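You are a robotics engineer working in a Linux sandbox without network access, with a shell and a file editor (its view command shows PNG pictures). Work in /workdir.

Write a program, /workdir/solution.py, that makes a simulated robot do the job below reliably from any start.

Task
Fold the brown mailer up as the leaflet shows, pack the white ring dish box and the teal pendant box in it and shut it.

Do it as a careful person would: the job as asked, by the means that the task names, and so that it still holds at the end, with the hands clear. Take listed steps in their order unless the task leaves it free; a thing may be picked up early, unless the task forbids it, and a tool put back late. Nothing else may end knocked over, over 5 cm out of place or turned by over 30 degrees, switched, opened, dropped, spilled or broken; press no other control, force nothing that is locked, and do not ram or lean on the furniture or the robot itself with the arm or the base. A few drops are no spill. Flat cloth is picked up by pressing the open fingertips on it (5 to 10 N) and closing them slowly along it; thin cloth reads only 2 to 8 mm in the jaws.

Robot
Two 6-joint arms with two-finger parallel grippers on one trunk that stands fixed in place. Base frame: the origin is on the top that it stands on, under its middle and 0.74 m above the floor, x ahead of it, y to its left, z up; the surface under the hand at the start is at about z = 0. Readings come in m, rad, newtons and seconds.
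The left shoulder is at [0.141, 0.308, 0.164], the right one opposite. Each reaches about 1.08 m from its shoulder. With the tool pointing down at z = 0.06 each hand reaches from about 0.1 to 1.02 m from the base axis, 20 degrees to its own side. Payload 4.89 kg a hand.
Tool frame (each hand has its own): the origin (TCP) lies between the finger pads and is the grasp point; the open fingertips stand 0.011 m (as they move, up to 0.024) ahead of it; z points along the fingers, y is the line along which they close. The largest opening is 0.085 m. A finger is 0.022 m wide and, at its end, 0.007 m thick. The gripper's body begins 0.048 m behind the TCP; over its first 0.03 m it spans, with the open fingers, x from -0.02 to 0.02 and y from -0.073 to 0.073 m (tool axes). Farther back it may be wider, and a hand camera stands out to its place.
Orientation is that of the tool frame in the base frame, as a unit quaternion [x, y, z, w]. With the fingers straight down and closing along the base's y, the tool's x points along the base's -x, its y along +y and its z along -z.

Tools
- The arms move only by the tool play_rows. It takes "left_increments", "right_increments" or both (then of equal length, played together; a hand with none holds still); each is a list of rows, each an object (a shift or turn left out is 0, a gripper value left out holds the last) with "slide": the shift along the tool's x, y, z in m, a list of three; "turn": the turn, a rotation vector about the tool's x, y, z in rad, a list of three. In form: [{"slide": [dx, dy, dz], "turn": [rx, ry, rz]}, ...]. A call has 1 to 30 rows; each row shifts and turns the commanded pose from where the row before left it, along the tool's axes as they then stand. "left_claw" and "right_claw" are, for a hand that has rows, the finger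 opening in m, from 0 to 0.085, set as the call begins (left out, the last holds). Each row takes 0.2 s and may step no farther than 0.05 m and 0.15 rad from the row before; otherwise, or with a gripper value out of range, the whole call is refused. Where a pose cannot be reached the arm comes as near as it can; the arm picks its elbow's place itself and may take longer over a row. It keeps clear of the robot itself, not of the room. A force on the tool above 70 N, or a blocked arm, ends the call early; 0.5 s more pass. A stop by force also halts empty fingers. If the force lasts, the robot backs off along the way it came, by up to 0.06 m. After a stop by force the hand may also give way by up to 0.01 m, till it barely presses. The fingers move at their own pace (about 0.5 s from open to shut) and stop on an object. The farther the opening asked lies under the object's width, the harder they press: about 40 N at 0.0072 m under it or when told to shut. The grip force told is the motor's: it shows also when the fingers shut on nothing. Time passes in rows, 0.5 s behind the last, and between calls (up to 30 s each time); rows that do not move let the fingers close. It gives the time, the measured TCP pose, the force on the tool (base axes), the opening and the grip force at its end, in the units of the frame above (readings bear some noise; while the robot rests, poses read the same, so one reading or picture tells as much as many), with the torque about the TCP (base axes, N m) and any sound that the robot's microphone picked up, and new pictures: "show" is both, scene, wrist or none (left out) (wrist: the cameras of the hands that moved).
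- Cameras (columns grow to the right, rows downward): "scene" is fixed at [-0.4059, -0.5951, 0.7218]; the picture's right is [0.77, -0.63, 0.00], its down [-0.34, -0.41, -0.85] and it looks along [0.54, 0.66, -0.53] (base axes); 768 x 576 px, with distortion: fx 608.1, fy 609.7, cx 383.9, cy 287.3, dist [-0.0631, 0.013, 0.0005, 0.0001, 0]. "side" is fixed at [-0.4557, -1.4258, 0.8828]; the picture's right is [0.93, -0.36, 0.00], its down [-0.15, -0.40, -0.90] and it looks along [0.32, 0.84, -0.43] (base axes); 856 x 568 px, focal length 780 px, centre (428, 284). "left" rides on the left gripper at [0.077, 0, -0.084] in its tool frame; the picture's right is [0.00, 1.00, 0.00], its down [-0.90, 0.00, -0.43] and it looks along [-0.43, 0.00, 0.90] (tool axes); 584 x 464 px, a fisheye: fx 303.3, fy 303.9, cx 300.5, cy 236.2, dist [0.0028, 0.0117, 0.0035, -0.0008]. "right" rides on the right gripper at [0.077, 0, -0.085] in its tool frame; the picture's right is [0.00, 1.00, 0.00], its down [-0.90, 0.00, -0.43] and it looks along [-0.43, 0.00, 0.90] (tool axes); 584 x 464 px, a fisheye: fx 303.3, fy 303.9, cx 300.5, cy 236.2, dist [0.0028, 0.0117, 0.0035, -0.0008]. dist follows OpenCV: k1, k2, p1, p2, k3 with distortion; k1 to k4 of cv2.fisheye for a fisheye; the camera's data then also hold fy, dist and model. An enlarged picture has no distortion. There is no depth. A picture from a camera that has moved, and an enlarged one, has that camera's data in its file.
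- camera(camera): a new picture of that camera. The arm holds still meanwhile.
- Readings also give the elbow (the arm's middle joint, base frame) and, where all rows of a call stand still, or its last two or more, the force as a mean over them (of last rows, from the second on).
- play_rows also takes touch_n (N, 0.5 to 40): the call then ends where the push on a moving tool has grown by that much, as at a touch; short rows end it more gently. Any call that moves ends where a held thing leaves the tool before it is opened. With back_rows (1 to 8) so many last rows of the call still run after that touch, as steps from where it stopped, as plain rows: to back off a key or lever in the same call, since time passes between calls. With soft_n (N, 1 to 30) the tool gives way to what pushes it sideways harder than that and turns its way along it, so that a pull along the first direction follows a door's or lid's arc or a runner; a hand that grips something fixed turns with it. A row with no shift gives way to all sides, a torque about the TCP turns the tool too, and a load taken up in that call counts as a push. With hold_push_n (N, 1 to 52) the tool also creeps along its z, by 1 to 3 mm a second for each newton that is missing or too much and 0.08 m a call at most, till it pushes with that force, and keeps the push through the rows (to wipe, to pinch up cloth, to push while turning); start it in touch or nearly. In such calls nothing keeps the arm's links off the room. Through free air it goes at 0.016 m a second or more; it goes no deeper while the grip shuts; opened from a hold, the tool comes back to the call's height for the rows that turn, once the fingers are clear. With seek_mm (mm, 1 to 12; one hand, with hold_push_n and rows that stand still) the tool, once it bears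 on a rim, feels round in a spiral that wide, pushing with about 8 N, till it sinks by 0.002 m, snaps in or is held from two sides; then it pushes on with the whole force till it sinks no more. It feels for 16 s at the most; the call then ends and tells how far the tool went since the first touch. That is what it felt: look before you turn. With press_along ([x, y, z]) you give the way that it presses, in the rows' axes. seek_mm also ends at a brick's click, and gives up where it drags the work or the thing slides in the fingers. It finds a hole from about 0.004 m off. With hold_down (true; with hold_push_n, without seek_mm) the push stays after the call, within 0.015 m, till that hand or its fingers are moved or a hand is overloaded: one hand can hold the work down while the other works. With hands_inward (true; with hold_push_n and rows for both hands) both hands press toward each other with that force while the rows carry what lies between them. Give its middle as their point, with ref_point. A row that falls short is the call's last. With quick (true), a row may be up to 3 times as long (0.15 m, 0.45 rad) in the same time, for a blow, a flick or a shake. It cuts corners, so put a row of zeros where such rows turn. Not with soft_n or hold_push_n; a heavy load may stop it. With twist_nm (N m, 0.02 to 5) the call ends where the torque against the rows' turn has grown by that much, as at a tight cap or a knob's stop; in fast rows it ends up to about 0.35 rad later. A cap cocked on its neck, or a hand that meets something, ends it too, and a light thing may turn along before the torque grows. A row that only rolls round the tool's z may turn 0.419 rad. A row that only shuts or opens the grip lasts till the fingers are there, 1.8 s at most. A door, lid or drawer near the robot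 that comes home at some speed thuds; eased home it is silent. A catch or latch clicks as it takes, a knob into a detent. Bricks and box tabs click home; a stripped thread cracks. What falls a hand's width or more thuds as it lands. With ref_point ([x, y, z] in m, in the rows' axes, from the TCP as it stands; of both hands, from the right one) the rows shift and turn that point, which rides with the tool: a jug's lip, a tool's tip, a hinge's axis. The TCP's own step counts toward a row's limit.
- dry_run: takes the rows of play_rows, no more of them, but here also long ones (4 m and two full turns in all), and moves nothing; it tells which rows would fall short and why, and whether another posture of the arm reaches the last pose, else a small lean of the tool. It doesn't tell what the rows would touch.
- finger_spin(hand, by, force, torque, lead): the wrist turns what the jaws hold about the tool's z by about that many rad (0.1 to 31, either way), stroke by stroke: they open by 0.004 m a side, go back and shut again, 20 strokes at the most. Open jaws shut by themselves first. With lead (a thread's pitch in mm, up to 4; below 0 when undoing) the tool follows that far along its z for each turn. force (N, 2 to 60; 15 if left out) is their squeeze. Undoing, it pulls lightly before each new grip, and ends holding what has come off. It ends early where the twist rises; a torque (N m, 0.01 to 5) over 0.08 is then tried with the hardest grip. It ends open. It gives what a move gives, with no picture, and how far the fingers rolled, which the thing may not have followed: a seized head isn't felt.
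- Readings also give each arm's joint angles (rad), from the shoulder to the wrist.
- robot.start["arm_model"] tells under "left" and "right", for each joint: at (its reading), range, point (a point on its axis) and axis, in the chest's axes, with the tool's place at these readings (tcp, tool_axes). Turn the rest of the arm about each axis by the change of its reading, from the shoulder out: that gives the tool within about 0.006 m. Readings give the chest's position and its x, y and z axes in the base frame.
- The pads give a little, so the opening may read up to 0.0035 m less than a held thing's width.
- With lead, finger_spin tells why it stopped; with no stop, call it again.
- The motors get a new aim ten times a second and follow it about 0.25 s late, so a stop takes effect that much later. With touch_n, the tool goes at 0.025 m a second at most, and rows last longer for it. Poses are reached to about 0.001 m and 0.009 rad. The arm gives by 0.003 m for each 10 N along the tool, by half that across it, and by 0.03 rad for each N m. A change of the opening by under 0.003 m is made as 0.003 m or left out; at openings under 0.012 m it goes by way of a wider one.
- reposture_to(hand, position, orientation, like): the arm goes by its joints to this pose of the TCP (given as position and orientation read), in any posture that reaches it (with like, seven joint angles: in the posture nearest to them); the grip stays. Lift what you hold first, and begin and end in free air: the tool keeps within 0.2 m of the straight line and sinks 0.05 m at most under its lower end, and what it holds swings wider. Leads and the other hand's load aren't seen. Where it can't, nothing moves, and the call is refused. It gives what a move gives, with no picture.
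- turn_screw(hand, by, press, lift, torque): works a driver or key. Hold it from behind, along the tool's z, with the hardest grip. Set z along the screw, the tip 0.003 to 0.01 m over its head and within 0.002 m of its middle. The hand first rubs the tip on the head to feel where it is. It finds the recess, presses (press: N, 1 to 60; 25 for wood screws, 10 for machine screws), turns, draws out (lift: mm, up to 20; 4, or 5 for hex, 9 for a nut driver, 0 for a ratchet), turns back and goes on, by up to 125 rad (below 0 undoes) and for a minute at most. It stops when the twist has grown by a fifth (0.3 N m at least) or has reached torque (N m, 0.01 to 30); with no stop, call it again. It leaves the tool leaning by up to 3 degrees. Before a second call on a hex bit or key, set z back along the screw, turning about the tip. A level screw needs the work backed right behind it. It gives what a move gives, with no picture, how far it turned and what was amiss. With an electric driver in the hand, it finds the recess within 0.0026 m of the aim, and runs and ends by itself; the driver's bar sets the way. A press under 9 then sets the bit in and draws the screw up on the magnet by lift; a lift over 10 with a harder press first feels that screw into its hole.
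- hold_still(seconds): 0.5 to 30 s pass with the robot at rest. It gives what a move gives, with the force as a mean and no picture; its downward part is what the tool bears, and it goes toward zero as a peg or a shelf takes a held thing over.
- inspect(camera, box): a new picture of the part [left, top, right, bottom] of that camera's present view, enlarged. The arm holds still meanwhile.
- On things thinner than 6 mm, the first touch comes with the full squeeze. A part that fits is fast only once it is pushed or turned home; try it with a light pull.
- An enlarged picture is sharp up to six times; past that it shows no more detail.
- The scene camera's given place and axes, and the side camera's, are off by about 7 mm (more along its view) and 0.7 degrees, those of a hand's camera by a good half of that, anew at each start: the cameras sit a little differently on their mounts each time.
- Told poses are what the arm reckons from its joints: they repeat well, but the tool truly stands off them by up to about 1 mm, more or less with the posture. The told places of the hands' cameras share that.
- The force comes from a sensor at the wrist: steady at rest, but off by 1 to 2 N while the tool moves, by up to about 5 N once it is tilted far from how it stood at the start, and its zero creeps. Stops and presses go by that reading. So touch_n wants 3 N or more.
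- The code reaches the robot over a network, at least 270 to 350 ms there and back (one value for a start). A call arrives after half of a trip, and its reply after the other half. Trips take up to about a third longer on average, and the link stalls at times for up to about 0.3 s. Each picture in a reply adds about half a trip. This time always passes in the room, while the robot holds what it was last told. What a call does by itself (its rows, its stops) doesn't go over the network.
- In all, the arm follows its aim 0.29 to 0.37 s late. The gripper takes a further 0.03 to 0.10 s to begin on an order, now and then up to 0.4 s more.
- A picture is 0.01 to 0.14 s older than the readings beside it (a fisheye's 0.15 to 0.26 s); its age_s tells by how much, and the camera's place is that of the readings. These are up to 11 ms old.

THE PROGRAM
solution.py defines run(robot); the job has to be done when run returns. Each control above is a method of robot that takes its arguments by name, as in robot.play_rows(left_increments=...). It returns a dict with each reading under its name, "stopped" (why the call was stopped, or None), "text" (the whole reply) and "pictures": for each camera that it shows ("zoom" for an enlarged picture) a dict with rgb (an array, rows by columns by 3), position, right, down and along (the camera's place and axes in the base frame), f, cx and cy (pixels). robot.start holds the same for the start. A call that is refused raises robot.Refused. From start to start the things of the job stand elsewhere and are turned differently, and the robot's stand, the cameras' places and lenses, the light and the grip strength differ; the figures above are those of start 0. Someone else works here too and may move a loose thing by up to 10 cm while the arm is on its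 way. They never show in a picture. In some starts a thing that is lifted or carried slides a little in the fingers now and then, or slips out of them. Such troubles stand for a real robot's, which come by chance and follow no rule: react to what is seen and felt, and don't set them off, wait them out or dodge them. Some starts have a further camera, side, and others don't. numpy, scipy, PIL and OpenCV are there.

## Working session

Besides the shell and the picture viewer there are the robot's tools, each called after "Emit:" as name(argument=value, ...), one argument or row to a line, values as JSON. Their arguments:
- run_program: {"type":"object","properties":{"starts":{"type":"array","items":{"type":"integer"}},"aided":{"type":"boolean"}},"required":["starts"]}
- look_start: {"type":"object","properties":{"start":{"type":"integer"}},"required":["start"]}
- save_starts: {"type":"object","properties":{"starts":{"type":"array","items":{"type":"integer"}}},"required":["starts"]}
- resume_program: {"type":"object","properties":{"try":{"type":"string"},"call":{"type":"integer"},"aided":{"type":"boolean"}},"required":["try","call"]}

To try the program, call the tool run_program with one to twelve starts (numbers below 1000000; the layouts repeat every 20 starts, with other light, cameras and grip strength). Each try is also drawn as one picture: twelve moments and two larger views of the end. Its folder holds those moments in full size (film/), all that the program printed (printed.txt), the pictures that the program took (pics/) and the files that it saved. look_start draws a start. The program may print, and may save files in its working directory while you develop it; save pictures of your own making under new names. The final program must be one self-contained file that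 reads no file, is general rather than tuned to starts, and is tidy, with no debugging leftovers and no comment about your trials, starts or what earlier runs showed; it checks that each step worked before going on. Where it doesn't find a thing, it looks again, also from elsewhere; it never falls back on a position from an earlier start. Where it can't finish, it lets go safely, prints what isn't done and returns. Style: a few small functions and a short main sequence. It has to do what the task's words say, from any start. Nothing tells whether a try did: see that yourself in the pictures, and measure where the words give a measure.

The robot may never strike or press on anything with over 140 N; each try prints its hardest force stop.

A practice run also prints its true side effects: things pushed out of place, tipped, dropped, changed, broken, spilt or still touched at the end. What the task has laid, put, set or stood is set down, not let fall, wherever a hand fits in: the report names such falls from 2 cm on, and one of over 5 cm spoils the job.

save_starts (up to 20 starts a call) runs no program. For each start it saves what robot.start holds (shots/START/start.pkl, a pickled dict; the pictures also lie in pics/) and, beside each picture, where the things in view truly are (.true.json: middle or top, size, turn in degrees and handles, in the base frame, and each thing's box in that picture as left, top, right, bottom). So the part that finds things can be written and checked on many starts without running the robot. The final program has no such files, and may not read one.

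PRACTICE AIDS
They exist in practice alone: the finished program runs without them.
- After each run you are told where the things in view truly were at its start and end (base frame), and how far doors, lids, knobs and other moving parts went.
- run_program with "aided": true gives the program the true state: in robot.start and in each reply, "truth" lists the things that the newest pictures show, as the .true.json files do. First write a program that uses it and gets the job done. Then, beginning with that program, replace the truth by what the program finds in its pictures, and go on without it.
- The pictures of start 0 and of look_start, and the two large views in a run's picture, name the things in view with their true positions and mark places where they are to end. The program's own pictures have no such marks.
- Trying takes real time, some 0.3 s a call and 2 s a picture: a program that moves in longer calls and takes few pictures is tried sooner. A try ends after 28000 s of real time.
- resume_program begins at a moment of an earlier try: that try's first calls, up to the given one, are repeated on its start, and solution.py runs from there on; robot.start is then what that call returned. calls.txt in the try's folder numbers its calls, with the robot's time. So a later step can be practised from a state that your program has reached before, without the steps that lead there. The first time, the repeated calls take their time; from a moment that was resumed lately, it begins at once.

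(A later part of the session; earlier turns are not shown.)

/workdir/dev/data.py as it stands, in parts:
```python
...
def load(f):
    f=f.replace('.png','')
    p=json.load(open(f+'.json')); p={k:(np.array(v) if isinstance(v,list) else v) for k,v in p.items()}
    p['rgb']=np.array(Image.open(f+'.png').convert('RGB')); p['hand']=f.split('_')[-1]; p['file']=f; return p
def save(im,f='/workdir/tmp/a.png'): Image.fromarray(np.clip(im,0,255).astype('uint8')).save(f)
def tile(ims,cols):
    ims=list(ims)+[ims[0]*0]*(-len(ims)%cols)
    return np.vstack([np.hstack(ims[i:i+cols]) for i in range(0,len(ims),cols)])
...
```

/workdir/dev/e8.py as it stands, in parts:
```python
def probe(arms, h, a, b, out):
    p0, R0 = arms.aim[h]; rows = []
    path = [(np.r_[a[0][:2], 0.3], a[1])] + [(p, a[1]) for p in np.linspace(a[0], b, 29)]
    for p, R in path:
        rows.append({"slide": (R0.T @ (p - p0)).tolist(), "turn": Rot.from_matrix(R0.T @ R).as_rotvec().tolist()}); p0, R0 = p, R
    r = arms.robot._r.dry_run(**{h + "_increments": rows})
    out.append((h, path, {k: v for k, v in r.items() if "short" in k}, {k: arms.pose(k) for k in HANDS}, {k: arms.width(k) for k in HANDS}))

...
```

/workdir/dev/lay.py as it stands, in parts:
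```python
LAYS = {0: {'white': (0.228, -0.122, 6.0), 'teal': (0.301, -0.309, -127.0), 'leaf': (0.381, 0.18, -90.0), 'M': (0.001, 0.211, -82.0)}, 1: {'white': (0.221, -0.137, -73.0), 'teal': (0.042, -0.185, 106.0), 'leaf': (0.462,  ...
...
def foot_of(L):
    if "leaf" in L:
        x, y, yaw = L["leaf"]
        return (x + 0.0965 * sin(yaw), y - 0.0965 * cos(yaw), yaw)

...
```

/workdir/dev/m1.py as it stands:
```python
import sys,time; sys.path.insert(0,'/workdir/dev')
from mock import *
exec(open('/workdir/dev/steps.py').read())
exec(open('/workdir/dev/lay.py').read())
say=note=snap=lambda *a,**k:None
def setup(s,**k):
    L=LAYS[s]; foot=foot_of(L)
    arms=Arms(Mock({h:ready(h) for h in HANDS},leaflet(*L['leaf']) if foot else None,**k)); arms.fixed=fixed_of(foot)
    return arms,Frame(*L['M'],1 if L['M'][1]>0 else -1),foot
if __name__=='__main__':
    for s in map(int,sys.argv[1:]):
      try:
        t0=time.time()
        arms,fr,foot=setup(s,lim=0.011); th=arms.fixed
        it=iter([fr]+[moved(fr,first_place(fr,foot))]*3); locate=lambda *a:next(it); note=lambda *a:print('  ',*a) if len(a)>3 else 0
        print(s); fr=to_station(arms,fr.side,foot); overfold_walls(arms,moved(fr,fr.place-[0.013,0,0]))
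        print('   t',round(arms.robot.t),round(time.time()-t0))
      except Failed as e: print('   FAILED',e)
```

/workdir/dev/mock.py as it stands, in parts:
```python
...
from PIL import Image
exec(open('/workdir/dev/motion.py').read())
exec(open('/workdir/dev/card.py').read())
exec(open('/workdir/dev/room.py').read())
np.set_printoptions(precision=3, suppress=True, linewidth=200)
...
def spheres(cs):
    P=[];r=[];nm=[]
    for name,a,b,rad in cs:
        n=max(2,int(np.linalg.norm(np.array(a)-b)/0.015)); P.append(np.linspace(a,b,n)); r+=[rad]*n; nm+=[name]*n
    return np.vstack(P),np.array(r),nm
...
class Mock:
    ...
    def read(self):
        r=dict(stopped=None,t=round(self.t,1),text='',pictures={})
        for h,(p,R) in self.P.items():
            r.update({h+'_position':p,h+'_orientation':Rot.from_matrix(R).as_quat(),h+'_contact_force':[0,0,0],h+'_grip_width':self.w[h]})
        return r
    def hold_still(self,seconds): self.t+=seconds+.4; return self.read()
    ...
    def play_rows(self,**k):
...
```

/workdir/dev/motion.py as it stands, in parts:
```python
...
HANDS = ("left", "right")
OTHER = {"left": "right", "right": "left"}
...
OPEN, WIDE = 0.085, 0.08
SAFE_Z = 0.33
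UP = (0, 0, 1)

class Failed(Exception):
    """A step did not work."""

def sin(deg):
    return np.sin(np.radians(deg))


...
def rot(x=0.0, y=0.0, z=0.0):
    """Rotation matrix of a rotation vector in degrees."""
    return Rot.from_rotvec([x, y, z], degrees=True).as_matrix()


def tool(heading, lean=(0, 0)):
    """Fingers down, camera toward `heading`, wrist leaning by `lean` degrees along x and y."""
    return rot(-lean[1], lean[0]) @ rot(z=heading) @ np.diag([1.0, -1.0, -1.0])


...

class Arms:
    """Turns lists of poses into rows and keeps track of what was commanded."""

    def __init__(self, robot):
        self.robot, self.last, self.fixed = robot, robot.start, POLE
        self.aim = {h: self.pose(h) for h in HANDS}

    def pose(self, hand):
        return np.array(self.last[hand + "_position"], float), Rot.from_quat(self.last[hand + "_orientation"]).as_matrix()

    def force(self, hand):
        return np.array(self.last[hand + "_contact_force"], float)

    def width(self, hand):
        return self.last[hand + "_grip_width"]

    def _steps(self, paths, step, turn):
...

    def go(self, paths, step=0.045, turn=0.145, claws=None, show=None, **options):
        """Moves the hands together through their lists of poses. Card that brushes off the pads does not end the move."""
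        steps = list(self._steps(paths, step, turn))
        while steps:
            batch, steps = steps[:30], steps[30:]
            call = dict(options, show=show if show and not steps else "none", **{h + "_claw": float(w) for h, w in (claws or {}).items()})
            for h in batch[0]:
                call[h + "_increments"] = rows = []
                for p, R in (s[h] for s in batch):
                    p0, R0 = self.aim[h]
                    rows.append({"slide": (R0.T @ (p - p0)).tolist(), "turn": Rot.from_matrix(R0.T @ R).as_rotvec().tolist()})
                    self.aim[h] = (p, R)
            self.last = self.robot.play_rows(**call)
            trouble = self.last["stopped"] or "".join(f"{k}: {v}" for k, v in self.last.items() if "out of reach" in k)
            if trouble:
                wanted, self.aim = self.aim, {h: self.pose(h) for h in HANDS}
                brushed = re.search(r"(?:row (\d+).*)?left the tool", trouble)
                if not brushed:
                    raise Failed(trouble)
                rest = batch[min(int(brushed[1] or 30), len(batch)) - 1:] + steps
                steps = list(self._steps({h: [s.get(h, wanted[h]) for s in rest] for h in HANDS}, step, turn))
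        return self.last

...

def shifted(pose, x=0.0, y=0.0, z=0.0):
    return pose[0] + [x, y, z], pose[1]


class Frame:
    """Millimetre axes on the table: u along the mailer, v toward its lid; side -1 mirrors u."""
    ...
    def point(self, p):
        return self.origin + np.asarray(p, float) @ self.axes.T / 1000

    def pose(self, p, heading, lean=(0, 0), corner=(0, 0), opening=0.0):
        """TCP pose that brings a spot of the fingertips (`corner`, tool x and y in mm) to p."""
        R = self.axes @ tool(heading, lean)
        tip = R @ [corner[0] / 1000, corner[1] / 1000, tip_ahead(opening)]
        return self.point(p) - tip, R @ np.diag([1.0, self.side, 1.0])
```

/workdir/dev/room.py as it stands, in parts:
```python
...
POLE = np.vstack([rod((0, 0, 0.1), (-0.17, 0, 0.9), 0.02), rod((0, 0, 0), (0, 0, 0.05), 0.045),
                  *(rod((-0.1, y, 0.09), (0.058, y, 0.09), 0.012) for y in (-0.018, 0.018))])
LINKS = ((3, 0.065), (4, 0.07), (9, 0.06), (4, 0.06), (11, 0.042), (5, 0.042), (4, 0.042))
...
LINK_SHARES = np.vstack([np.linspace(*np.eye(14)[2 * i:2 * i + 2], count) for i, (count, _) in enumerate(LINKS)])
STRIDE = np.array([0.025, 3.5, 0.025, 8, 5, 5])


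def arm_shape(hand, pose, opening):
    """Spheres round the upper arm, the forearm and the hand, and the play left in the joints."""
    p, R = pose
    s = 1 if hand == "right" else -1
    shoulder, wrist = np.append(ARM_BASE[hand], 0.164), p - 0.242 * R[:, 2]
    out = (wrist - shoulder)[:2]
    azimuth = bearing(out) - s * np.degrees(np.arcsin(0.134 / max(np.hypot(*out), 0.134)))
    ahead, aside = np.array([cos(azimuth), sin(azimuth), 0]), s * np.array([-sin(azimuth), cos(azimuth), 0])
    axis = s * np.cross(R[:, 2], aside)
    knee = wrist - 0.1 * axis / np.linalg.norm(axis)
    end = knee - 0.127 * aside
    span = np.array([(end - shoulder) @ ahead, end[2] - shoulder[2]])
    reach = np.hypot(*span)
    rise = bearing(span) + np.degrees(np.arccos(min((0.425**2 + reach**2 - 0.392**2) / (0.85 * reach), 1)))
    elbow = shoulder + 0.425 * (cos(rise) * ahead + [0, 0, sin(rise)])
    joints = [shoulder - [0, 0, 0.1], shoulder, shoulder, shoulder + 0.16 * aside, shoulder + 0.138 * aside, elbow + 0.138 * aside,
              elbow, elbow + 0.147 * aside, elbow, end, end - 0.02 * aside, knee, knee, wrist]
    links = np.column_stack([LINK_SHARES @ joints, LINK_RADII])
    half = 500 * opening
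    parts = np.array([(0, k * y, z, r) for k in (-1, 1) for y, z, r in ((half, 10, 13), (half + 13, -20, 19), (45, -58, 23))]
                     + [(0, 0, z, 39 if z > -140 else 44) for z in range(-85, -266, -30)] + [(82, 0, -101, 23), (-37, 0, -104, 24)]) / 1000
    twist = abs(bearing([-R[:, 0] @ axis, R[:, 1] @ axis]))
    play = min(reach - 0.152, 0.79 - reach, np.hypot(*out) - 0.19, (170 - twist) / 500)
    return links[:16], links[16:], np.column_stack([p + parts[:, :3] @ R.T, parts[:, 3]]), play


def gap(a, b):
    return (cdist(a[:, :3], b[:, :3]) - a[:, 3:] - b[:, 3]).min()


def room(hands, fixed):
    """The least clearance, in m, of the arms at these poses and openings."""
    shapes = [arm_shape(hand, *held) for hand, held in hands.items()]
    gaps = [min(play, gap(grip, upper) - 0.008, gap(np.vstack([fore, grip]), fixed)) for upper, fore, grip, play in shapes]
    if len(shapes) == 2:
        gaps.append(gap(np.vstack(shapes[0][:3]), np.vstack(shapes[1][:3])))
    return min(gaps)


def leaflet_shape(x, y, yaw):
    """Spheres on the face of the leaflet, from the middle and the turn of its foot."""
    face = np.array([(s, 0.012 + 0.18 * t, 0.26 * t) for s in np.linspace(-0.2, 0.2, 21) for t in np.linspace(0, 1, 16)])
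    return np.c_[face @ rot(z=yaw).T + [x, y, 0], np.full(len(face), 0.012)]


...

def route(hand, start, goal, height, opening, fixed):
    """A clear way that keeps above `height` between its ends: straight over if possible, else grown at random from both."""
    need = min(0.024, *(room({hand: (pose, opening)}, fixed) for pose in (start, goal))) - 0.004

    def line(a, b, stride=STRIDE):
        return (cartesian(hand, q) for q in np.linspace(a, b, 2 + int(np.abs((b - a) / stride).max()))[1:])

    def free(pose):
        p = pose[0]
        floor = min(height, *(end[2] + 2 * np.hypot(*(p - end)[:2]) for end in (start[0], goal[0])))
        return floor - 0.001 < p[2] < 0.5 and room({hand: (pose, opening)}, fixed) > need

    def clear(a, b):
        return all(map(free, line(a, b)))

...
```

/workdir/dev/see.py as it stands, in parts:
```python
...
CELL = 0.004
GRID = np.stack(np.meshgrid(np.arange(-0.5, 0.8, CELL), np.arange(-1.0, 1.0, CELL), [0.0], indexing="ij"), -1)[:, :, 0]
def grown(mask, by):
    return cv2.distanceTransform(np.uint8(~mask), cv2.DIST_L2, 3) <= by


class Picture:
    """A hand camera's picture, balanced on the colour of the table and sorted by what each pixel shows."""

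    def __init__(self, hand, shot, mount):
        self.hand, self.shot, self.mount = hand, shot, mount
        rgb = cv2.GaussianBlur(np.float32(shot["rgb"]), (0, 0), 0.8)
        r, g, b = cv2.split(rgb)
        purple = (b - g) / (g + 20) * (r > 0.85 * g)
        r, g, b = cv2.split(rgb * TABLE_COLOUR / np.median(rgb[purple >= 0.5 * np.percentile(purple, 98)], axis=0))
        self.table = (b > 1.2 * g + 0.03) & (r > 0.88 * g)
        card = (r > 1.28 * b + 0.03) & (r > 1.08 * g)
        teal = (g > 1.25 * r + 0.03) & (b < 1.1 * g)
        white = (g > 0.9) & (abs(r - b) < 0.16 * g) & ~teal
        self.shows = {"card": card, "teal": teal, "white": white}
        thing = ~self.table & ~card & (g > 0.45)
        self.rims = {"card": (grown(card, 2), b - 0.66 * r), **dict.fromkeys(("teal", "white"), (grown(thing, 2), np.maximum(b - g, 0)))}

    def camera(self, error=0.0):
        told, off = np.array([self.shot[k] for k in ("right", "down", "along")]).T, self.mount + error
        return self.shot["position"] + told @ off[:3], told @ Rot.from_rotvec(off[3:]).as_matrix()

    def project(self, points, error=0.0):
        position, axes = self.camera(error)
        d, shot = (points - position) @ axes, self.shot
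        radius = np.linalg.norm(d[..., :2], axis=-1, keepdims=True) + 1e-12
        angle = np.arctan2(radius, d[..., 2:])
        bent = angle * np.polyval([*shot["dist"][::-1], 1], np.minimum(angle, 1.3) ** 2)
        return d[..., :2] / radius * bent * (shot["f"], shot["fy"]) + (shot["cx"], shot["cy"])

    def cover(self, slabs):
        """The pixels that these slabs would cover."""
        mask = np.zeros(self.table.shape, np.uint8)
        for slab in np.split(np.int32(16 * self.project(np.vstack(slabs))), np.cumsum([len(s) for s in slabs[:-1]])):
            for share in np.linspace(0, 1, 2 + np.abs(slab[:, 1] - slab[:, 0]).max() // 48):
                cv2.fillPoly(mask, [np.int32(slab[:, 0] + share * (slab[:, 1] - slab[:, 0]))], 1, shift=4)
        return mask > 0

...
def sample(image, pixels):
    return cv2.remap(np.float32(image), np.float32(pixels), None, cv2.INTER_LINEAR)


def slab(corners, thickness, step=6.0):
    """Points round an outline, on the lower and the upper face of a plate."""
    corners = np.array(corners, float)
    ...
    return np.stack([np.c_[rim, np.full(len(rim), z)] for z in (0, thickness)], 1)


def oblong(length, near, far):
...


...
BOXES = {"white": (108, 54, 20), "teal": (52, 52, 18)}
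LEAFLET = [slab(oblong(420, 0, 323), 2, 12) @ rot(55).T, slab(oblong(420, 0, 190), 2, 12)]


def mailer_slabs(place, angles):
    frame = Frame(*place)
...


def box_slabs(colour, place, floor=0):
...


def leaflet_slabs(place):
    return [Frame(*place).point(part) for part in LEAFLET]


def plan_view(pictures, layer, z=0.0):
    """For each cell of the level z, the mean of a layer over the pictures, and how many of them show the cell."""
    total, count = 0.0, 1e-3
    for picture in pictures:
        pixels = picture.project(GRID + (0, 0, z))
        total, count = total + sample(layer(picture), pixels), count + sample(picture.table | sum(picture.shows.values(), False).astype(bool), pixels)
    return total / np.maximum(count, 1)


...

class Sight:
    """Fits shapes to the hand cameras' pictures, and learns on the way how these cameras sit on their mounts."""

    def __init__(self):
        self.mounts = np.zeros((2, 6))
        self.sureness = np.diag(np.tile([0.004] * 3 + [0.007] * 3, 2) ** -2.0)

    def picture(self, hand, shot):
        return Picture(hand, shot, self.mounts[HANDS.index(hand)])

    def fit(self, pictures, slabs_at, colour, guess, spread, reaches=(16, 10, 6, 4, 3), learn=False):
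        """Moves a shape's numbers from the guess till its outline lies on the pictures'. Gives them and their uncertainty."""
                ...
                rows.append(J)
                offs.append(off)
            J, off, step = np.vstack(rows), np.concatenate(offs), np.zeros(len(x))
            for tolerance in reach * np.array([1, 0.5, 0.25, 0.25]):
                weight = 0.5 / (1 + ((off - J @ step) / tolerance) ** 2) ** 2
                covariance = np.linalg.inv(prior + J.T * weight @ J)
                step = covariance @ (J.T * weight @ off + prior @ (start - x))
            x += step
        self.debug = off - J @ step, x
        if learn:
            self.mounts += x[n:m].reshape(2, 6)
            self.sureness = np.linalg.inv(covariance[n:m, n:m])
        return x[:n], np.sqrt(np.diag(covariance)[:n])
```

```bash
cd /workdir/dev && cat > p1.py <<'E'
from m1 import *
P=pickle.load(open('/workdir/runs/040_start10/probe.pkl','rb'))
import collections
print(P[0][2][:600]); print(P[3][2][:600])
names=[f'{n}{i}' for n,(c,_) in zip('base sh upper elb fore w1 w2'.split(),LINKS) for i in range(c)]+'pad fol cpl pad fol cpl'.split()+[f'g{z}' for z in range(85,266,30)]+['cam','back']
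for lp,way,text in P:
    m=re.search(r'rows? (\d+)',text)
    A=np.vstack(arm_shape('left',lp,OPEN)[:3])
    def g(k):
        B=np.vstack(arm_shape('right',way[k],OPEN)[:3]); D=cdist(A[:,:3],B[:,:3])-A[:,3:]-B[:,3]
        D[40:48,40:48]=1
        i,j=np.unravel_index(D.argmin(),D.shape); return f"{D[i,j]*1000:.0f} {names[i]}/{names[j]}"
    if m:
        k=int(m[1]); print(k,g(k-1),'->',g(k),'| own',round(1000*room({'right':(way[k],OPEN)},POLE)))
E
python3 p1.py
```

```text
right hand would fall short: row 10, 11, 12, 13, 14, 15, 16, 17, 18, 19, 20, 21, 22, 23, 24, 25, 26, 27, 28, 29, 30 (row 10: the arm would meet the other arm; short by 0.005 m and 0.0 rad; no clear posture reaches the last pose from here)
right hand would fall short: row 13, 14, 15, 16, 17, 18, 19, 20, 21, 22, 23, 24, 25, 26, 27, 28, 29, 30 (row 13: the arm would meet the other arm; short by 0.011 m and 0.0 rad; no clear posture reaches the last pose from here)
10 48 elb3/g265 -> 36 upper4/cpl | own 178
13 5 upper3/fol -> -8 upper3/fol | own 77
17 41 upper7/g265 -> 31 upper6/g235 | own 156
13 43 upper4/cpl -> 26 upper4/cpl | own 157
16 33 elb3/g265 -> 24 elb3/g265 | own 105
20 26 upper2/back -> 18 upper2/back | own 147
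21 71 elb3/w14 -> 80 elb3/w14 | own -47
12 14 upper3/cpl -> -5 upper3/cpl | own 153
18 78 upper3/fol -> 93 upper3/fol | own -49
15 -1 upper4/g265 -> -17 upper4/g265 | own 135
10 39 elb3/g265 -> 25 elb3/g265 | own 189
16 38 upper4/fol -> 52 upper4/fol | own -45
20 55 sh3/pad -> 65 sh3/pad | own -33
14 45 upper7/g265 -> 33 upper7/g265 | own 140
19 18 upper4/fol -> 31 upper4/fol | own -42
11 24 upper4/cpl -> 6 upper3/fol | own 144
13 26 upper5/cpl -> 8 upper5/cpl | own 168
14 18 sh3/fol -> 7 sh3/fol | own 100
18 44 upper2/fol -> 51 upper2/fol | own -41
13 40 upper4/cpl -> 28 upper3/fol | own 107
10 36 elb3/g265 -> 19 elb3/g265 | own 167
10 38 elb3/g265 -> 21 elb3/g265 | own 169
20 52 sh3/pad -> 63 w14/g265 | own -46
20 37 upper6/cpl -> 27 upper6/cpl | own 140
14 7 upper4/fol -> -12 upper4/fol | own 129
17 25 upper3/fol -> 36 upper3/fol | own 93
8 47 elb3/g265 -> 25 elb3/g265 | own 152
17 44 upper7/back -> 34 upper7/back | own 111
19 16 sh3/back -> 3 sh3/back | own 135
11 34 upper4/back -> 20 upper4/cpl | own 140
17 -4 w21/g145 -> -19 w21/g145 | own 131
21 12 upper3/fol -> 0 upper4/fol | own 58
21 -8 sh3/cam -> -21 sh3/cam | own 22
20 -2 upper6/cam -> -26 upper6/cam | own 70
25 -0 upper5/pad -> -0 upper6/fol | own -17
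17 -5 w14/fol -> -8 w14/fol | own 149
19 16 sh3/fol -> 1 sh3/cpl | own 47
22 11 upper2/fol -> -6 upper2/fol | own 133
17 -14 g145/fol -> -16 g145/fol | own 138
25 1 g145/pad -> -10 g235/back | own 147
21 3 sh3/fol -> -14 sh3/fol | own 27
17 -6 w14/pad -> -10 w14/pad | own 124
21 -6 back/pad -> -15 g145/fol | own 137
26 -34 back/g115 -> -37 g145/g145 | own 152
16 7 w21/cpl -> -8 w21/cpl | own 162
20 17 sh3/pad -> 4 sh3/pad | own 97
23 -14 upper4/fol -> -28 upper4/pad | own 80
21 -5 g145/fol -> -15 g145/fol | own 183
23 19 sh3/cpl -> 7 sh3/cpl | own 25
21 -36 g145/fol -> -44 g145/fol | own 191
25 -6 upper3/fol -> -19 upper3/fol | own 66
15 7 g175/fol -> -2 g205/fol | own 169
19 44 upper6/cam -> 23 upper7/cam | own -3
27 -40 back/g145 -> -51 back/g145 | own 140
16 -8 g175/fol -> -19 g145/pad | own 138
17 42 w10/cpl -> 23 w10/cpl | own 143
20 3 back/cpl -> 6 back/cpl | own 128
16 34 w10/cpl -> 12 w10/cpl | own 153
19 15 fore8/pad -> 8 fore8/pad | own 9
14 32 w11/fol -> 15 w11/fol | own 123
18 -18 back/g85 -> -14 back/g85 | own 113
26 -5 g175/back -> -17 g175/back | own 62
18 -21 back/g85 -> -15 g145/g85 | own 119
24 10 back/g145 -> 2 back/cam | own 103
19 26 w10/g205 -> 7 w10/g205 | own 99
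25 -16 back/g175 -> -29 back/g175 | own 43
18 5 w22/fol -> -6 w10/pad | own 126
20 45 w10/fol -> 29 w10/fol | own 170
21 2 w10/g205 -> -10 w10/g205 | own 74
17 -27 back/g115 -> -33 back/g115 | own 79
27 10 back/fol -> 14 w10/back | own 129
23 8 back/fol -> -2 w10/back | own 150
30 33 fol/back -> 24 fol/back | own -7
18 32 w10/pad -> 16 w10/pad | own 114
14 34 w10/back -> 15 fore10/cpl | own 153
22 -17 g145/fol -> -17 g145/fol | own 126
22 -22 back/g145 -> -37 back/g145 | own 63
14 3 g145/fol -> -12 g175/fol | own 131
23 -11 back/g145 -> -22 g85/cam | own 104
26 15 w10/g265 -> -0 w10/g265 | own 98
20 21 fore9/pad -> 13 fore8/pad | own 59
26 -30 g85/back -> -29 back/g115 | own 73
16 26 w10/cpl -> 6 w11/fol | own 98
15 33 back/fol -> 23 fore10/cpl | own 170
11 22 w10/cpl -> 8 w10/cpl | own 211
8 31 w10/fol -> 9 w10/fol | own 214
21 -13 g265/cam -> -16 g265/cam | own 243
18 0 g205/cpl -> -11 g205/cpl | own 112
7 26 w11/cam -> 13 w11/cam | own 212
11 22 fore10/cam -> 20 fore9/cam | own 208
8 18 w11/cam -> 2 w11/cam | own 212
8 16 w11/cam -> -1 w11/cam | own 211
14 -1 g175/cam -> -10 g175/cam | own 219
7 19 w11/cam -> -0 w11/cam | own 214
8 26 w11/cam -> 11 w11/cam | own 212
14 1 w10/cpl -> -8 w10/cpl | own 213
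9 17 w10/cam -> 7 w10/cam | own 201
26 -46 back/g145 -> -53 back/g145 | own 119
6 36 fore10/cam -> 15 w11/cam | own 217
19 14 g265/w14 -> 8 g265/w14 | own 195
10 17 w10/fol -> 0 w10/fol | own 219
5 43 fore10/cam -> 20 fore10/cam | own 215
15 -7 g265/cam -> -16 g265/cam | own 231
16 -11 g145/cam -> -19 g145/cam | own 219
14 -1 g205/cam -> -9 g235/cam | own 227
8 28 fore10/cam -> 18 w11/cam | own 216
9 11 w10/fol -> -9 w10/fol | own 187
8 26 w11/cam -> 13 w11/cam | own 213
17 9 g205/cam -> 1 w10/g175 | own 200
6 31 w10/cam -> 17 w10/cam | own 207
18 -13 g175/cam -> -15 g175/cam | own 216
14 15 g265/w14 -> 7 g265/w14 | own 216
14 14 g265/w14 -> 5 g265/w14 | own 217
9 10 w10/cpl -> -11 w10/cpl | own 216
```

```bash
cd /workdir && mkdir -p dev/old && cp dev/{motion,room,see,steps,dbg,lay,mock,m1,m6,data}.py dev/old/ && df -h . | tail -1 && python3 - <<'E'
import re
s=open('dev/room.py').read()
a=s.index('def gap('); b=s.index('def leaflet_shape')
s=s[:a]+'''def gap(a, b):
    return (cdist(a[:, :3], b[:, :3]) - a[:, 3:] - b[:, 3]).min(initial=1)


def gaps(arm, other, *obstacles):
    """An arm's clearances, in m: in its joints, to itself, to the other arm and to each set of spheres."""
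    between = [gap(np.vstack([a.upper, a.fore]), np.vstack([b.fore, b.hand])) - 0.022 for a, b in ((arm, other), (other, arm))]
    return np.array([arm.play, gap(arm.hand, arm.upper) - 0.008, gap(arm.hand, other.hand), *between,
                     *(gap(np.vstack([arm.fore, arm.hand]), spheres) for spheres in obstacles)])


'''+s[b:]
s=s.replace('''    return links[:16], links[16:], np.column_stack([p + parts[:, :3] @ R.T, parts[:, 3]]), play''','''    return Shape(links[:16], links[16:], np.column_stack([p + parts[:, :3] @ R.T, parts[:, 3]]), play)''')
s=s.replace('''STRIDE = np.array([0.025, 3.5, 0.025, 8, 5, 5])
''','''STRIDE = np.array([0.025, 3.5, 0.025, 8, 5, 5])
Shape = namedtuple("Shape", "upper fore hand play")
''')
a=s.index('def route('); b=s.index('    def line(')
s=s[:a]+'''def route(hand, start, goal, height, gaps_at):
    """A clear way that keeps above `height` between its ends: straight over if possible, else grown at random from both."""
    ends = [(pose[0], gaps_at(pose)) for pose in (start, goal)]

'''+s[b:]
a=s.index('    def free('); b=s.index('    def clear(')
s=s[:a]+'''    def free(pose):
        p = pose[0]
        floor = min(height, *(end[2] + 2 * np.hypot(*(p - end)[:2]) for end, _ in ends))
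        need = np.minimum(*(left - 0.004 + 0.05 * np.linalg.norm(p - end) for end, left in ends)).clip(max=0.02)
        return floor - 0.001 < p[2] < 0.5 and all(gaps_at(pose) > need)

'''+s[b:]
open('dev/room.py','w').write(s)
E
cat > dev/t2.py <<'E'
from data import *
exec(open('/workdir/dev/see.py').read())
ims=[]
for s in map(int,sys.argv[1:]):
    S=Sight(); shots=[load(f) for f in sorted(glob.glob(f'/workdir/runs/039_start{s}/pics/0*t.png')) if '000_' not in f]
    V=[S.picture(p['hand'],p) for p in shots[:10]]
    table=plan_view(V,lambda p:p.table); card=plan_view(V,lambda p:p.shows['card']); white=plan_view(V,lambda p:p.shows['white'])
    m=cv2.erode(np.uint8(table>0.6),np.ones((5,5)))>0
    print(s,GRID[m].min(0),GRID[m].max(0),foot_of(LAYS[s]))
    im=255*np.dstack([card,white,table]); im[125,:]=128; im[:,250]=128
    ims.append(im)
save(tile(ims,3))
E
cd dev && python3 t2.py 0 1 5 7 10 12 13 15 19
```

```text
/dev/vda        252G  2.1G   80G   3% /Traceback (most recent call last):
  File "/workdir/dev/t2.py", line 1, in <module>
    from data import *
  File "/workdir/dev/data.py", line 2, in <module>
    from m1 import *
  File "/workdir/dev/m1.py", line 2, in <module>
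    from mock import *
  File "/workdir/dev/mock.py", line 8, in <module>
    exec(open('/workdir/dev/room.py').read())
    ~~~~^^^^^^^^^^^^^^^^^^^^^^^^^^^^^^^^^^^^^
  File "<string>", line 15, in <module>
NameError: name 'namedtuple' is not defined
```

View /workdir/tmp/a.png

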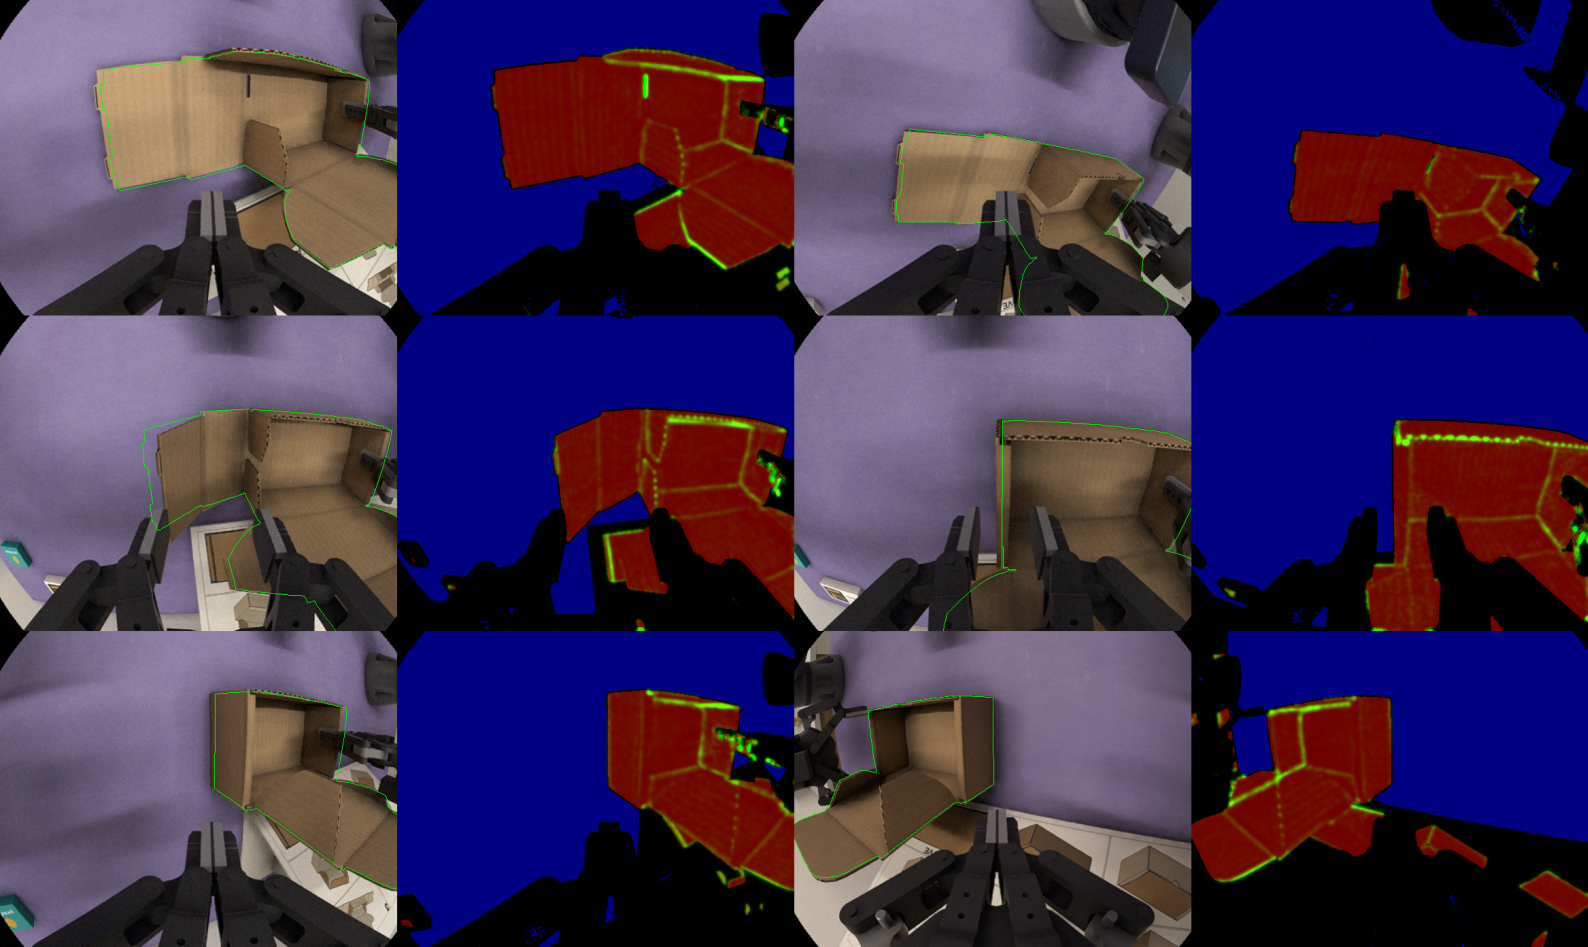

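```bash
cd /workdir && python3 - <<'E'
s=open('dev/motion.py').read()
s=s.replace("import re\nfrom itertools","import re\nfrom collections import namedtuple\nfrom itertools")
s=s.replace("SAFE_Z = 0.33\n","")
s=s.replace('''def sin(deg):''','''class Slipped(Failed):
    """A box left the fingers."""


def sin(deg):''',1)
a=s.index('class Arms:'); b=s.index('    def pose(self, hand)')
s=s[:a]+'''class Arms:
    """Turns lists of poses into rows and keeps track of what was commanded."""

    def __init__(self, robot):
        self.robot, self.last = robot, robot.start
        self.aim = {h: self.pose(h) for h in HANDS}
        self.obstacles, self.loads = {"fixed": POLE}, {}

'''+s[b:]
a=s.index('    def go(self'); b=s.index('def shifted')
s=s[:a]+'''    def _rows(self, hand, poses):
        for p, R in poses:
            (p0, R0), self.aim[hand] = self.aim[hand], (p, R)
            yield {"slide": (R0.T @ (p - p0)).tolist(), "turn": Rot.from_matrix(R0.T @ R).as_rotvec().tolist()}

    def go(self, paths, step=0.045, turn=0.145, **options):
        """Moves the hands together through their lists of poses. Card that brushes off the pads does not end the move."""
        steps, brushes = list(self._steps(paths, step, turn)), 0
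        while steps:
            batch, steps = steps[:30], steps[30:]
            rows = {h + "_increments": list(self._rows(h, [s[h] for s in batch])) for h in batch[0]}
            self.last = self.robot.play_rows(**rows, **options)
            trouble = self.last["stopped"] or "".join(f"{k}: {v}" for k, v in self.last.items() if "out of reach" in k)
            wanted, self.aim = self.aim, {h: self.pose(h) for h in HANDS} if trouble else self.aim
            if any(abs(self.width(h) - width) > 0.0045 for h, width in self.loads.items()):
                self.loads = {}
                raise Slipped("a box is not in the fingers")
            if trouble:
                brushed, brushes = re.search(r"(?:row (\\d+).*)?left the tool", trouble), brushes + 1
                if not brushed or brushes > 8:
                    raise Failed(trouble)
                rest = batch[min(int(brushed[1] or 30), len(batch)) - 1:] + steps
                steps = list(self._steps({h: [s.get(h, wanted[h]) for s in rest] for h in HANDS}, step, turn))

    def move(self, hand, *poses, claw=None, **options):
        self.go({hand: poses}, **options, **({} if claw is None else {hand + "_claw": float(claw)}))

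    def wait(self, seconds):
        self.last = self.robot.hold_still(seconds=seconds)

    def travel(self, hand, goal, *then, height=0.08, claw=None):
        """Takes a hand to the goal through free air, and on through further poses."""
        opening = self.width(hand) if claw is None else claw
        other = arm_shape(OTHER[hand], self.aim[OTHER[hand]], self.width(OTHER[hand]))
        way = route(hand, self.aim[hand], goal, height, lambda pose: gaps(arm_shape(hand, pose, opening), other, *self.obstacles.values()))
        self.move(hand, *way, *then, claw=claw)
        self.aim[hand] = self.pose(hand)[0], self.aim[hand][1]

    def room(self, **hands):
        """The least clearance if hands stood at these poses and openings, and a hand left out at rest."""
        left, right = (arm_shape(h, *hands.get(h, (resting(h), 0))) for h in HANDS)
        return min(*gaps(left, right, self.obstacles["fixed"]), *gaps(right, left, self.obstacles["fixed"]))


def mirrored(hand, x, y, z, heading):
    """A pose of the left hand, or its mirror image for the right."""
    s = 1 if hand == "left" else -1
    return np.array([x, s * y, z]), tool(s * heading)


def resting(hand):
    return mirrored(hand, 0.3, 0.72, 0.36, 180)


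'''+s[b:]
open('dev/motion.py','w').write(s)
E
cd dev && python3 t2.py 0 1 5 7 10 12 13 15 19
```

```text
0 [-0.18 -0.48  0.  ] [0.568 0.864 0.   ] (np.float64(0.2845), np.float64(0.18), -90.0)
1 [-0.12  -0.528  0.   ] [0.616 0.824 0.   ] (np.float64(0.3658672116341466), np.float64(0.03041052917514902), -95.0)
5 [-0.064 -0.48   0.   ] [0.672 0.872 0.   ] (np.float64(0.4126880751325692), np.float64(0.23509592587638228), -99.0)
7 [-0.42  -0.828  0.   ] [0.308 0.532 0.   ] None
10 [-0.38  -0.872  0.   ] [0.36  0.488 0.   ] None
12 [-0.124 -0.532  0.   ] [0.612 0.824 0.   ] (np.float64(0.34473506914992696), np.float64(0.06526850028369191), -86.0)
13 [-0.38  -0.876  0.   ] [0.356 0.488 0.   ] None
15 [-0.112 -0.824  0.   ] [0.62  0.536 0.   ] (np.float64(0.357735069149927), np.float64(-0.2457314997163081), -86.0)
19 [-0.064 -0.492  0.   ] [0.672 0.876 0.   ] (np.float64(0.4259732887482248), np.float64(0.20129222325581703), -77.0)
```

View /workdir/tmp/a.png

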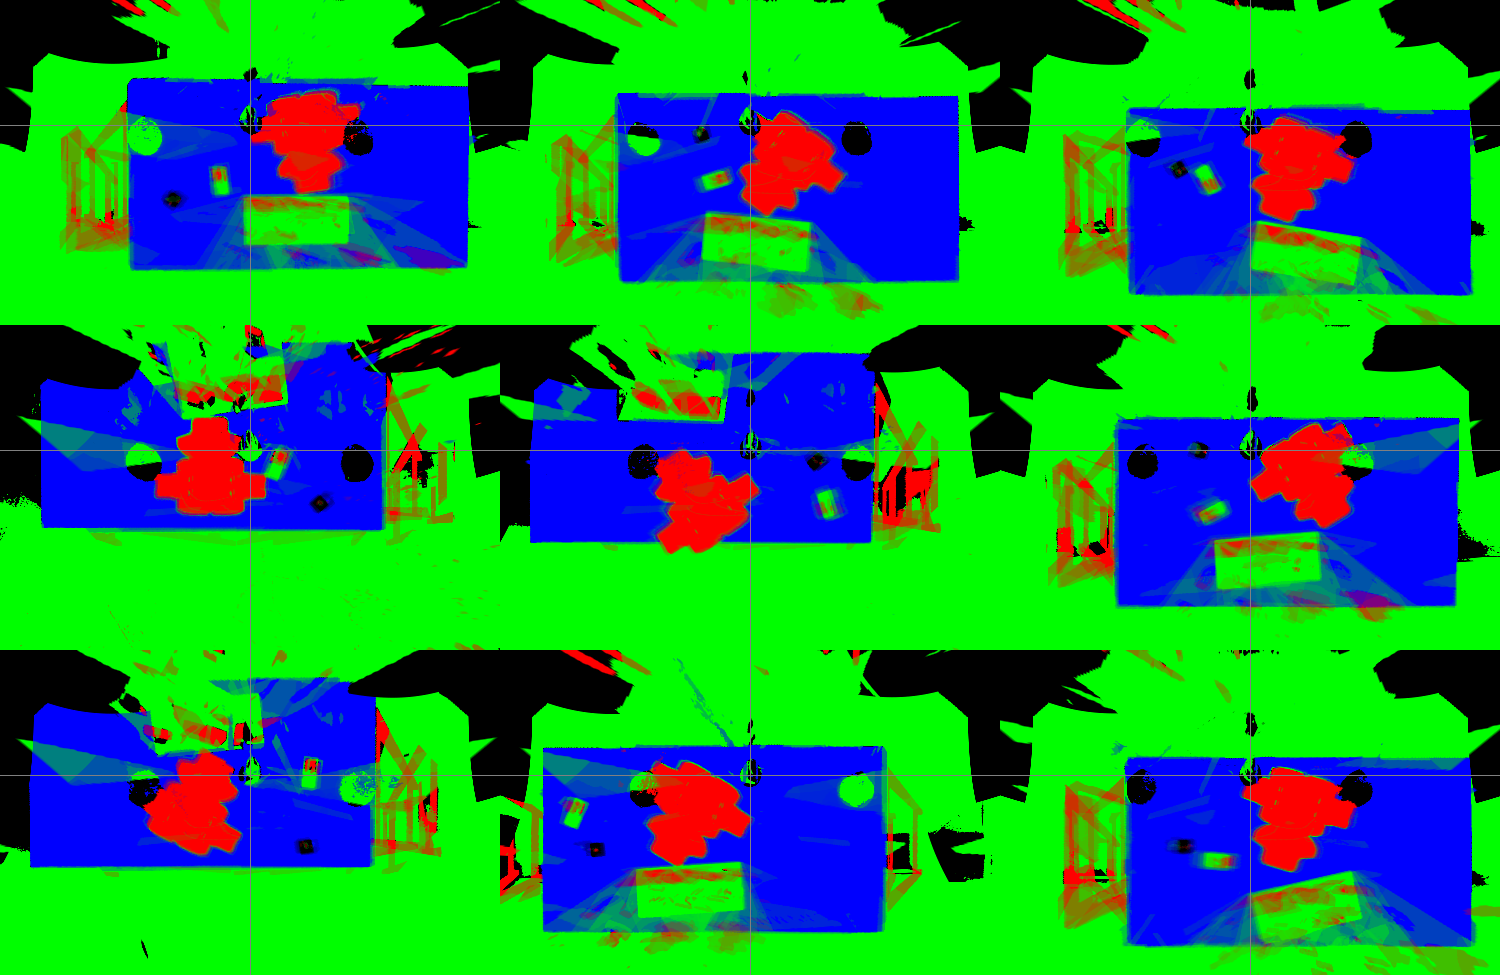

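```bash
cd /workdir && python3 - <<'E'
s=open('dev/see.py').read()
s=s.replace("        self.debug = off - J @ step, x\n","")
a=s.index('def plan_view'); b=s.index('class Sight')
s=s[:a]+'''def match(pictures, slabs, colour):
    """How well the slabs' outline parts this colour from the ground: near 1 if wholly, under 0.5 if not at all."""
    right, wrong = np.zeros(2), np.full(2, 50.0)
    for picture in pictures:
        (inner, outer), own, ground = bands(picture.cover(slabs), 5), picture.shows[colour], picture.ground(colour)
        right += (inner & own).sum(), (outer & ground).sum()
        wrong += (inner & ground).sum(), (outer & own).sum()
    return min(right / (right + wrong))


def plan_view(pictures, layer, z=0.0):
    """For each cell of the level z, the mean of a layer over the pictures that show the cell."""
    total, count = 0.0, 0.0
    for picture in pictures:
        pixels = picture.project(GRID + (0, 0, z))
        total, count = total + sample(layer(picture), pixels), count + sample(picture.known, pixels)
    return total / np.maximum(count, 1)


def footprint(slabs, origin=GRID[0, 0, :2], size=GRID.shape[:2]):
    mask = np.zeros(size, np.uint8)
    for part in slabs:
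        cv2.fillPoly(mask, [np.int32(np.round((part[:, 0, :2] - origin) / CELL))[:, ::-1]], 1)
    return mask > 0


def likeliest(pictures, slabs_at, colour, z=0.0):
    """The place where a shape has the most of this colour within it and of the ground round it, and that share."""
    layers = plan_view(pictures, lambda p: p.shows[colour], z), plan_view(pictures, lambda p: p.ground(colour), z)
    half = int(max(np.linalg.norm(part[..., :2], axis=-1).max() for part in slabs_at((0, 0, 0))) / CELL) + 6
    found = []
    for yaw in np.arange(-180, 180, 4.0):
        rims = bands(footprint(slabs_at((0, 0, yaw)), -half * CELL, (2 * half + 1,) * 2), 4)
        score = np.prod([cv2.filter2D(layer, -1, rim / rim.sum()) for layer, rim in zip(layers, rims)], 0)
        found.append((score.max(), *GRID.reshape(-1, 3)[score.argmax(), :2], yaw))
    return np.array(max(found)[1:]), max(found)[0]


'''+s[b:]
s=s.replace('''class Picture:''','''def bands(mask, width):
    return mask & grown(~mask, width), grown(mask, width) & ~mask


class Picture:''')
s=s.replace('''        self.shows = {"card": card, "teal": teal, "white": white}
''','''        self.shows, self.known = {"card": card, "teal": teal, "white": white}, self.table | card | teal | white
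''')
s=s.replace('''    def camera(self, error=0.0):''','''    def ground(self, colour):
        return self.table if colour == "card" else self.table | self.shows["card"]

    def camera(self, error=0.0):''')
s=s.replace("LEAFLET = [slab(oblong(420, 0, 323), 2, 12) @ rot(55).T, slab(oblong(420, 0, 190), 2, 12)]\n","")
s=s.replace("    return [Frame(*place).point(part) for part in LEAFLET]","    return [Frame(*place).point(slab(oblong(420, -95, 95), 2))]")
open('dev/see.py','w').write(s)
E
cat > dev/t1.py <<'E'
from data import *
exec(open('/workdir/dev/see.py').read())
for s in map(int,sys.argv[1:]):
    t0=time.time()
    S=Sight(); shots=[load(f) for f in sorted(glob.glob(f'/workdir/runs/039_start{s}/pics/0*t.png')) if '000_' not in f]
    V=[S.picture(p['hand'],p) for p in shots[:10]]
    g,sc=likeliest(V,lambda p:mailer_slabs(p,{}),'card')
    err=lambda x,k,m=360: np.round(np.r_[(x[:2]-k[:2])*1000,(x[2]-k[2]+m/2)%m-m/2],1) if k else np.round(x,3)
    x,sd=S.fit(V,lambda p:mailer_slabs(p,{}),'card',g,(0.02,0.02,5),learn=True)
    print(s,'blank',round(sc,2),err(x,LAYS[s]['M']),round(match(V,mailer_slabs(x,{}),'card'),2),end=' ')
    g,sc=likeliest(V,leaflet_slabs,'white')
    print('   leaf',round(sc,2),err(g,LAYS[s].get('leaf'),180),end='')
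    for c in BOXES:
        g,sc=likeliest(V,lambda p:box_slabs(c,p),c,0.019)
        x,sd=S.fit(V,lambda p:box_slabs(c,p),c,g,(0.02,0.02,10),(6,4,3))
        m=180 if c=='white' else 90
        print('  ',c,round(sc,2),err(x,LAYS[s][c],m),round(match(V,box_slabs(c,x),c),2),end='')
    print('   t',round(time.time()-t0,1))
E
cd dev && python3 t1.py 0 1 5 7 10 12 13 14 15 19
```

```text
0 blank 0.39 [-2.7 -2.7  0.1] 0.96    leaf 0.48 [-5.  0. -2.]   white 0.69 [-1.  -2.   0.1] 0.89   teal 0.69 [-0.9 -1.4  0.4] 0.78   t 8.5
1 blank 0.45 [-1.3  0.1  0. ] 0.96    leaf 0.52 [-2. -2. -1.]   white 0.72 [-1.3 -0.1  0.3] 0.86   teal 0.67 [-1.5 -3.4  1.4] 0.7   t 7.5
5 blank 0.48 [-2.1 -1.5  0.4] 0.97    leaf 0.5 [ 0.  0. -1.]   white 0.66 [-0.7 -2.3  0.5] 0.86   teal 0.78 [-0.5 -1.1  0.8] 0.87   t 8.1
7 blank 0.48 [0.1 1.3 0.1] 0.92    leaf 0.46 [ -0.244  -0.068 100.   ]   white 0.61 [-1.3  0.8  0.1] 0.85   teal 0.74 [-1.2  1.1  0.7] 0.86   t 7.2
10 blank 0.46 [-1.3  2.  -0.7] 0.98    leaf 0.44 [-0.208 -0.312 88.   ]   white 0.71 [-1.6  2.4  0.2] 0.88   teal 0.77 [-0.7  3.1 -0.3] 0.87   t 7.7
12 blank 0.51 [-3.6 -2.  -0. ] 0.95    leaf 0.51 [-9. -4. -2.]   white 0.65 [-3.  -1.9 -0.3] 0.85   teal 0.79 [-4.8 -2.4 -0.1] 0.79   t 7.2
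13 blank 0.49 [-2.7  2.2 -0.2] 0.94    leaf 0.49 [-0.196 -0.164 96.   ]   white 0.54 [-3.1  2.2 -0.2] 0.8   teal 0.76 [-2.7  1.  -0.6] 0.82   t 8.1
14 blank 0.45 [-1.7 -0.7 -0.1] 0.96    leaf 0.5 [-4.  0. -1.]   white 0.71 [-1.4 -1.   0.1] 0.83   teal 0.76 [-1.2  0.1 -0.2] 0.82   t 9.6
15 blank 0.53 [-2.1  1.2  0.3] 0.96    leaf 0.46 [-6.  3. -2.]   white 0.63 [-0.8  2.1  0.9] 0.77   teal 0.79 [-2.3  2.  -0.2] 0.82   t 8.5
19 blank 0.51 [-1.9 -0.5  0.2] 0.98    leaf 0.48 [-4.  1.  1.]   white 0.68 [-1.  -0.7  0.3] 0.89   teal 0.73 [-2.9  0.4  0.2] 0.84   t 7.9
```

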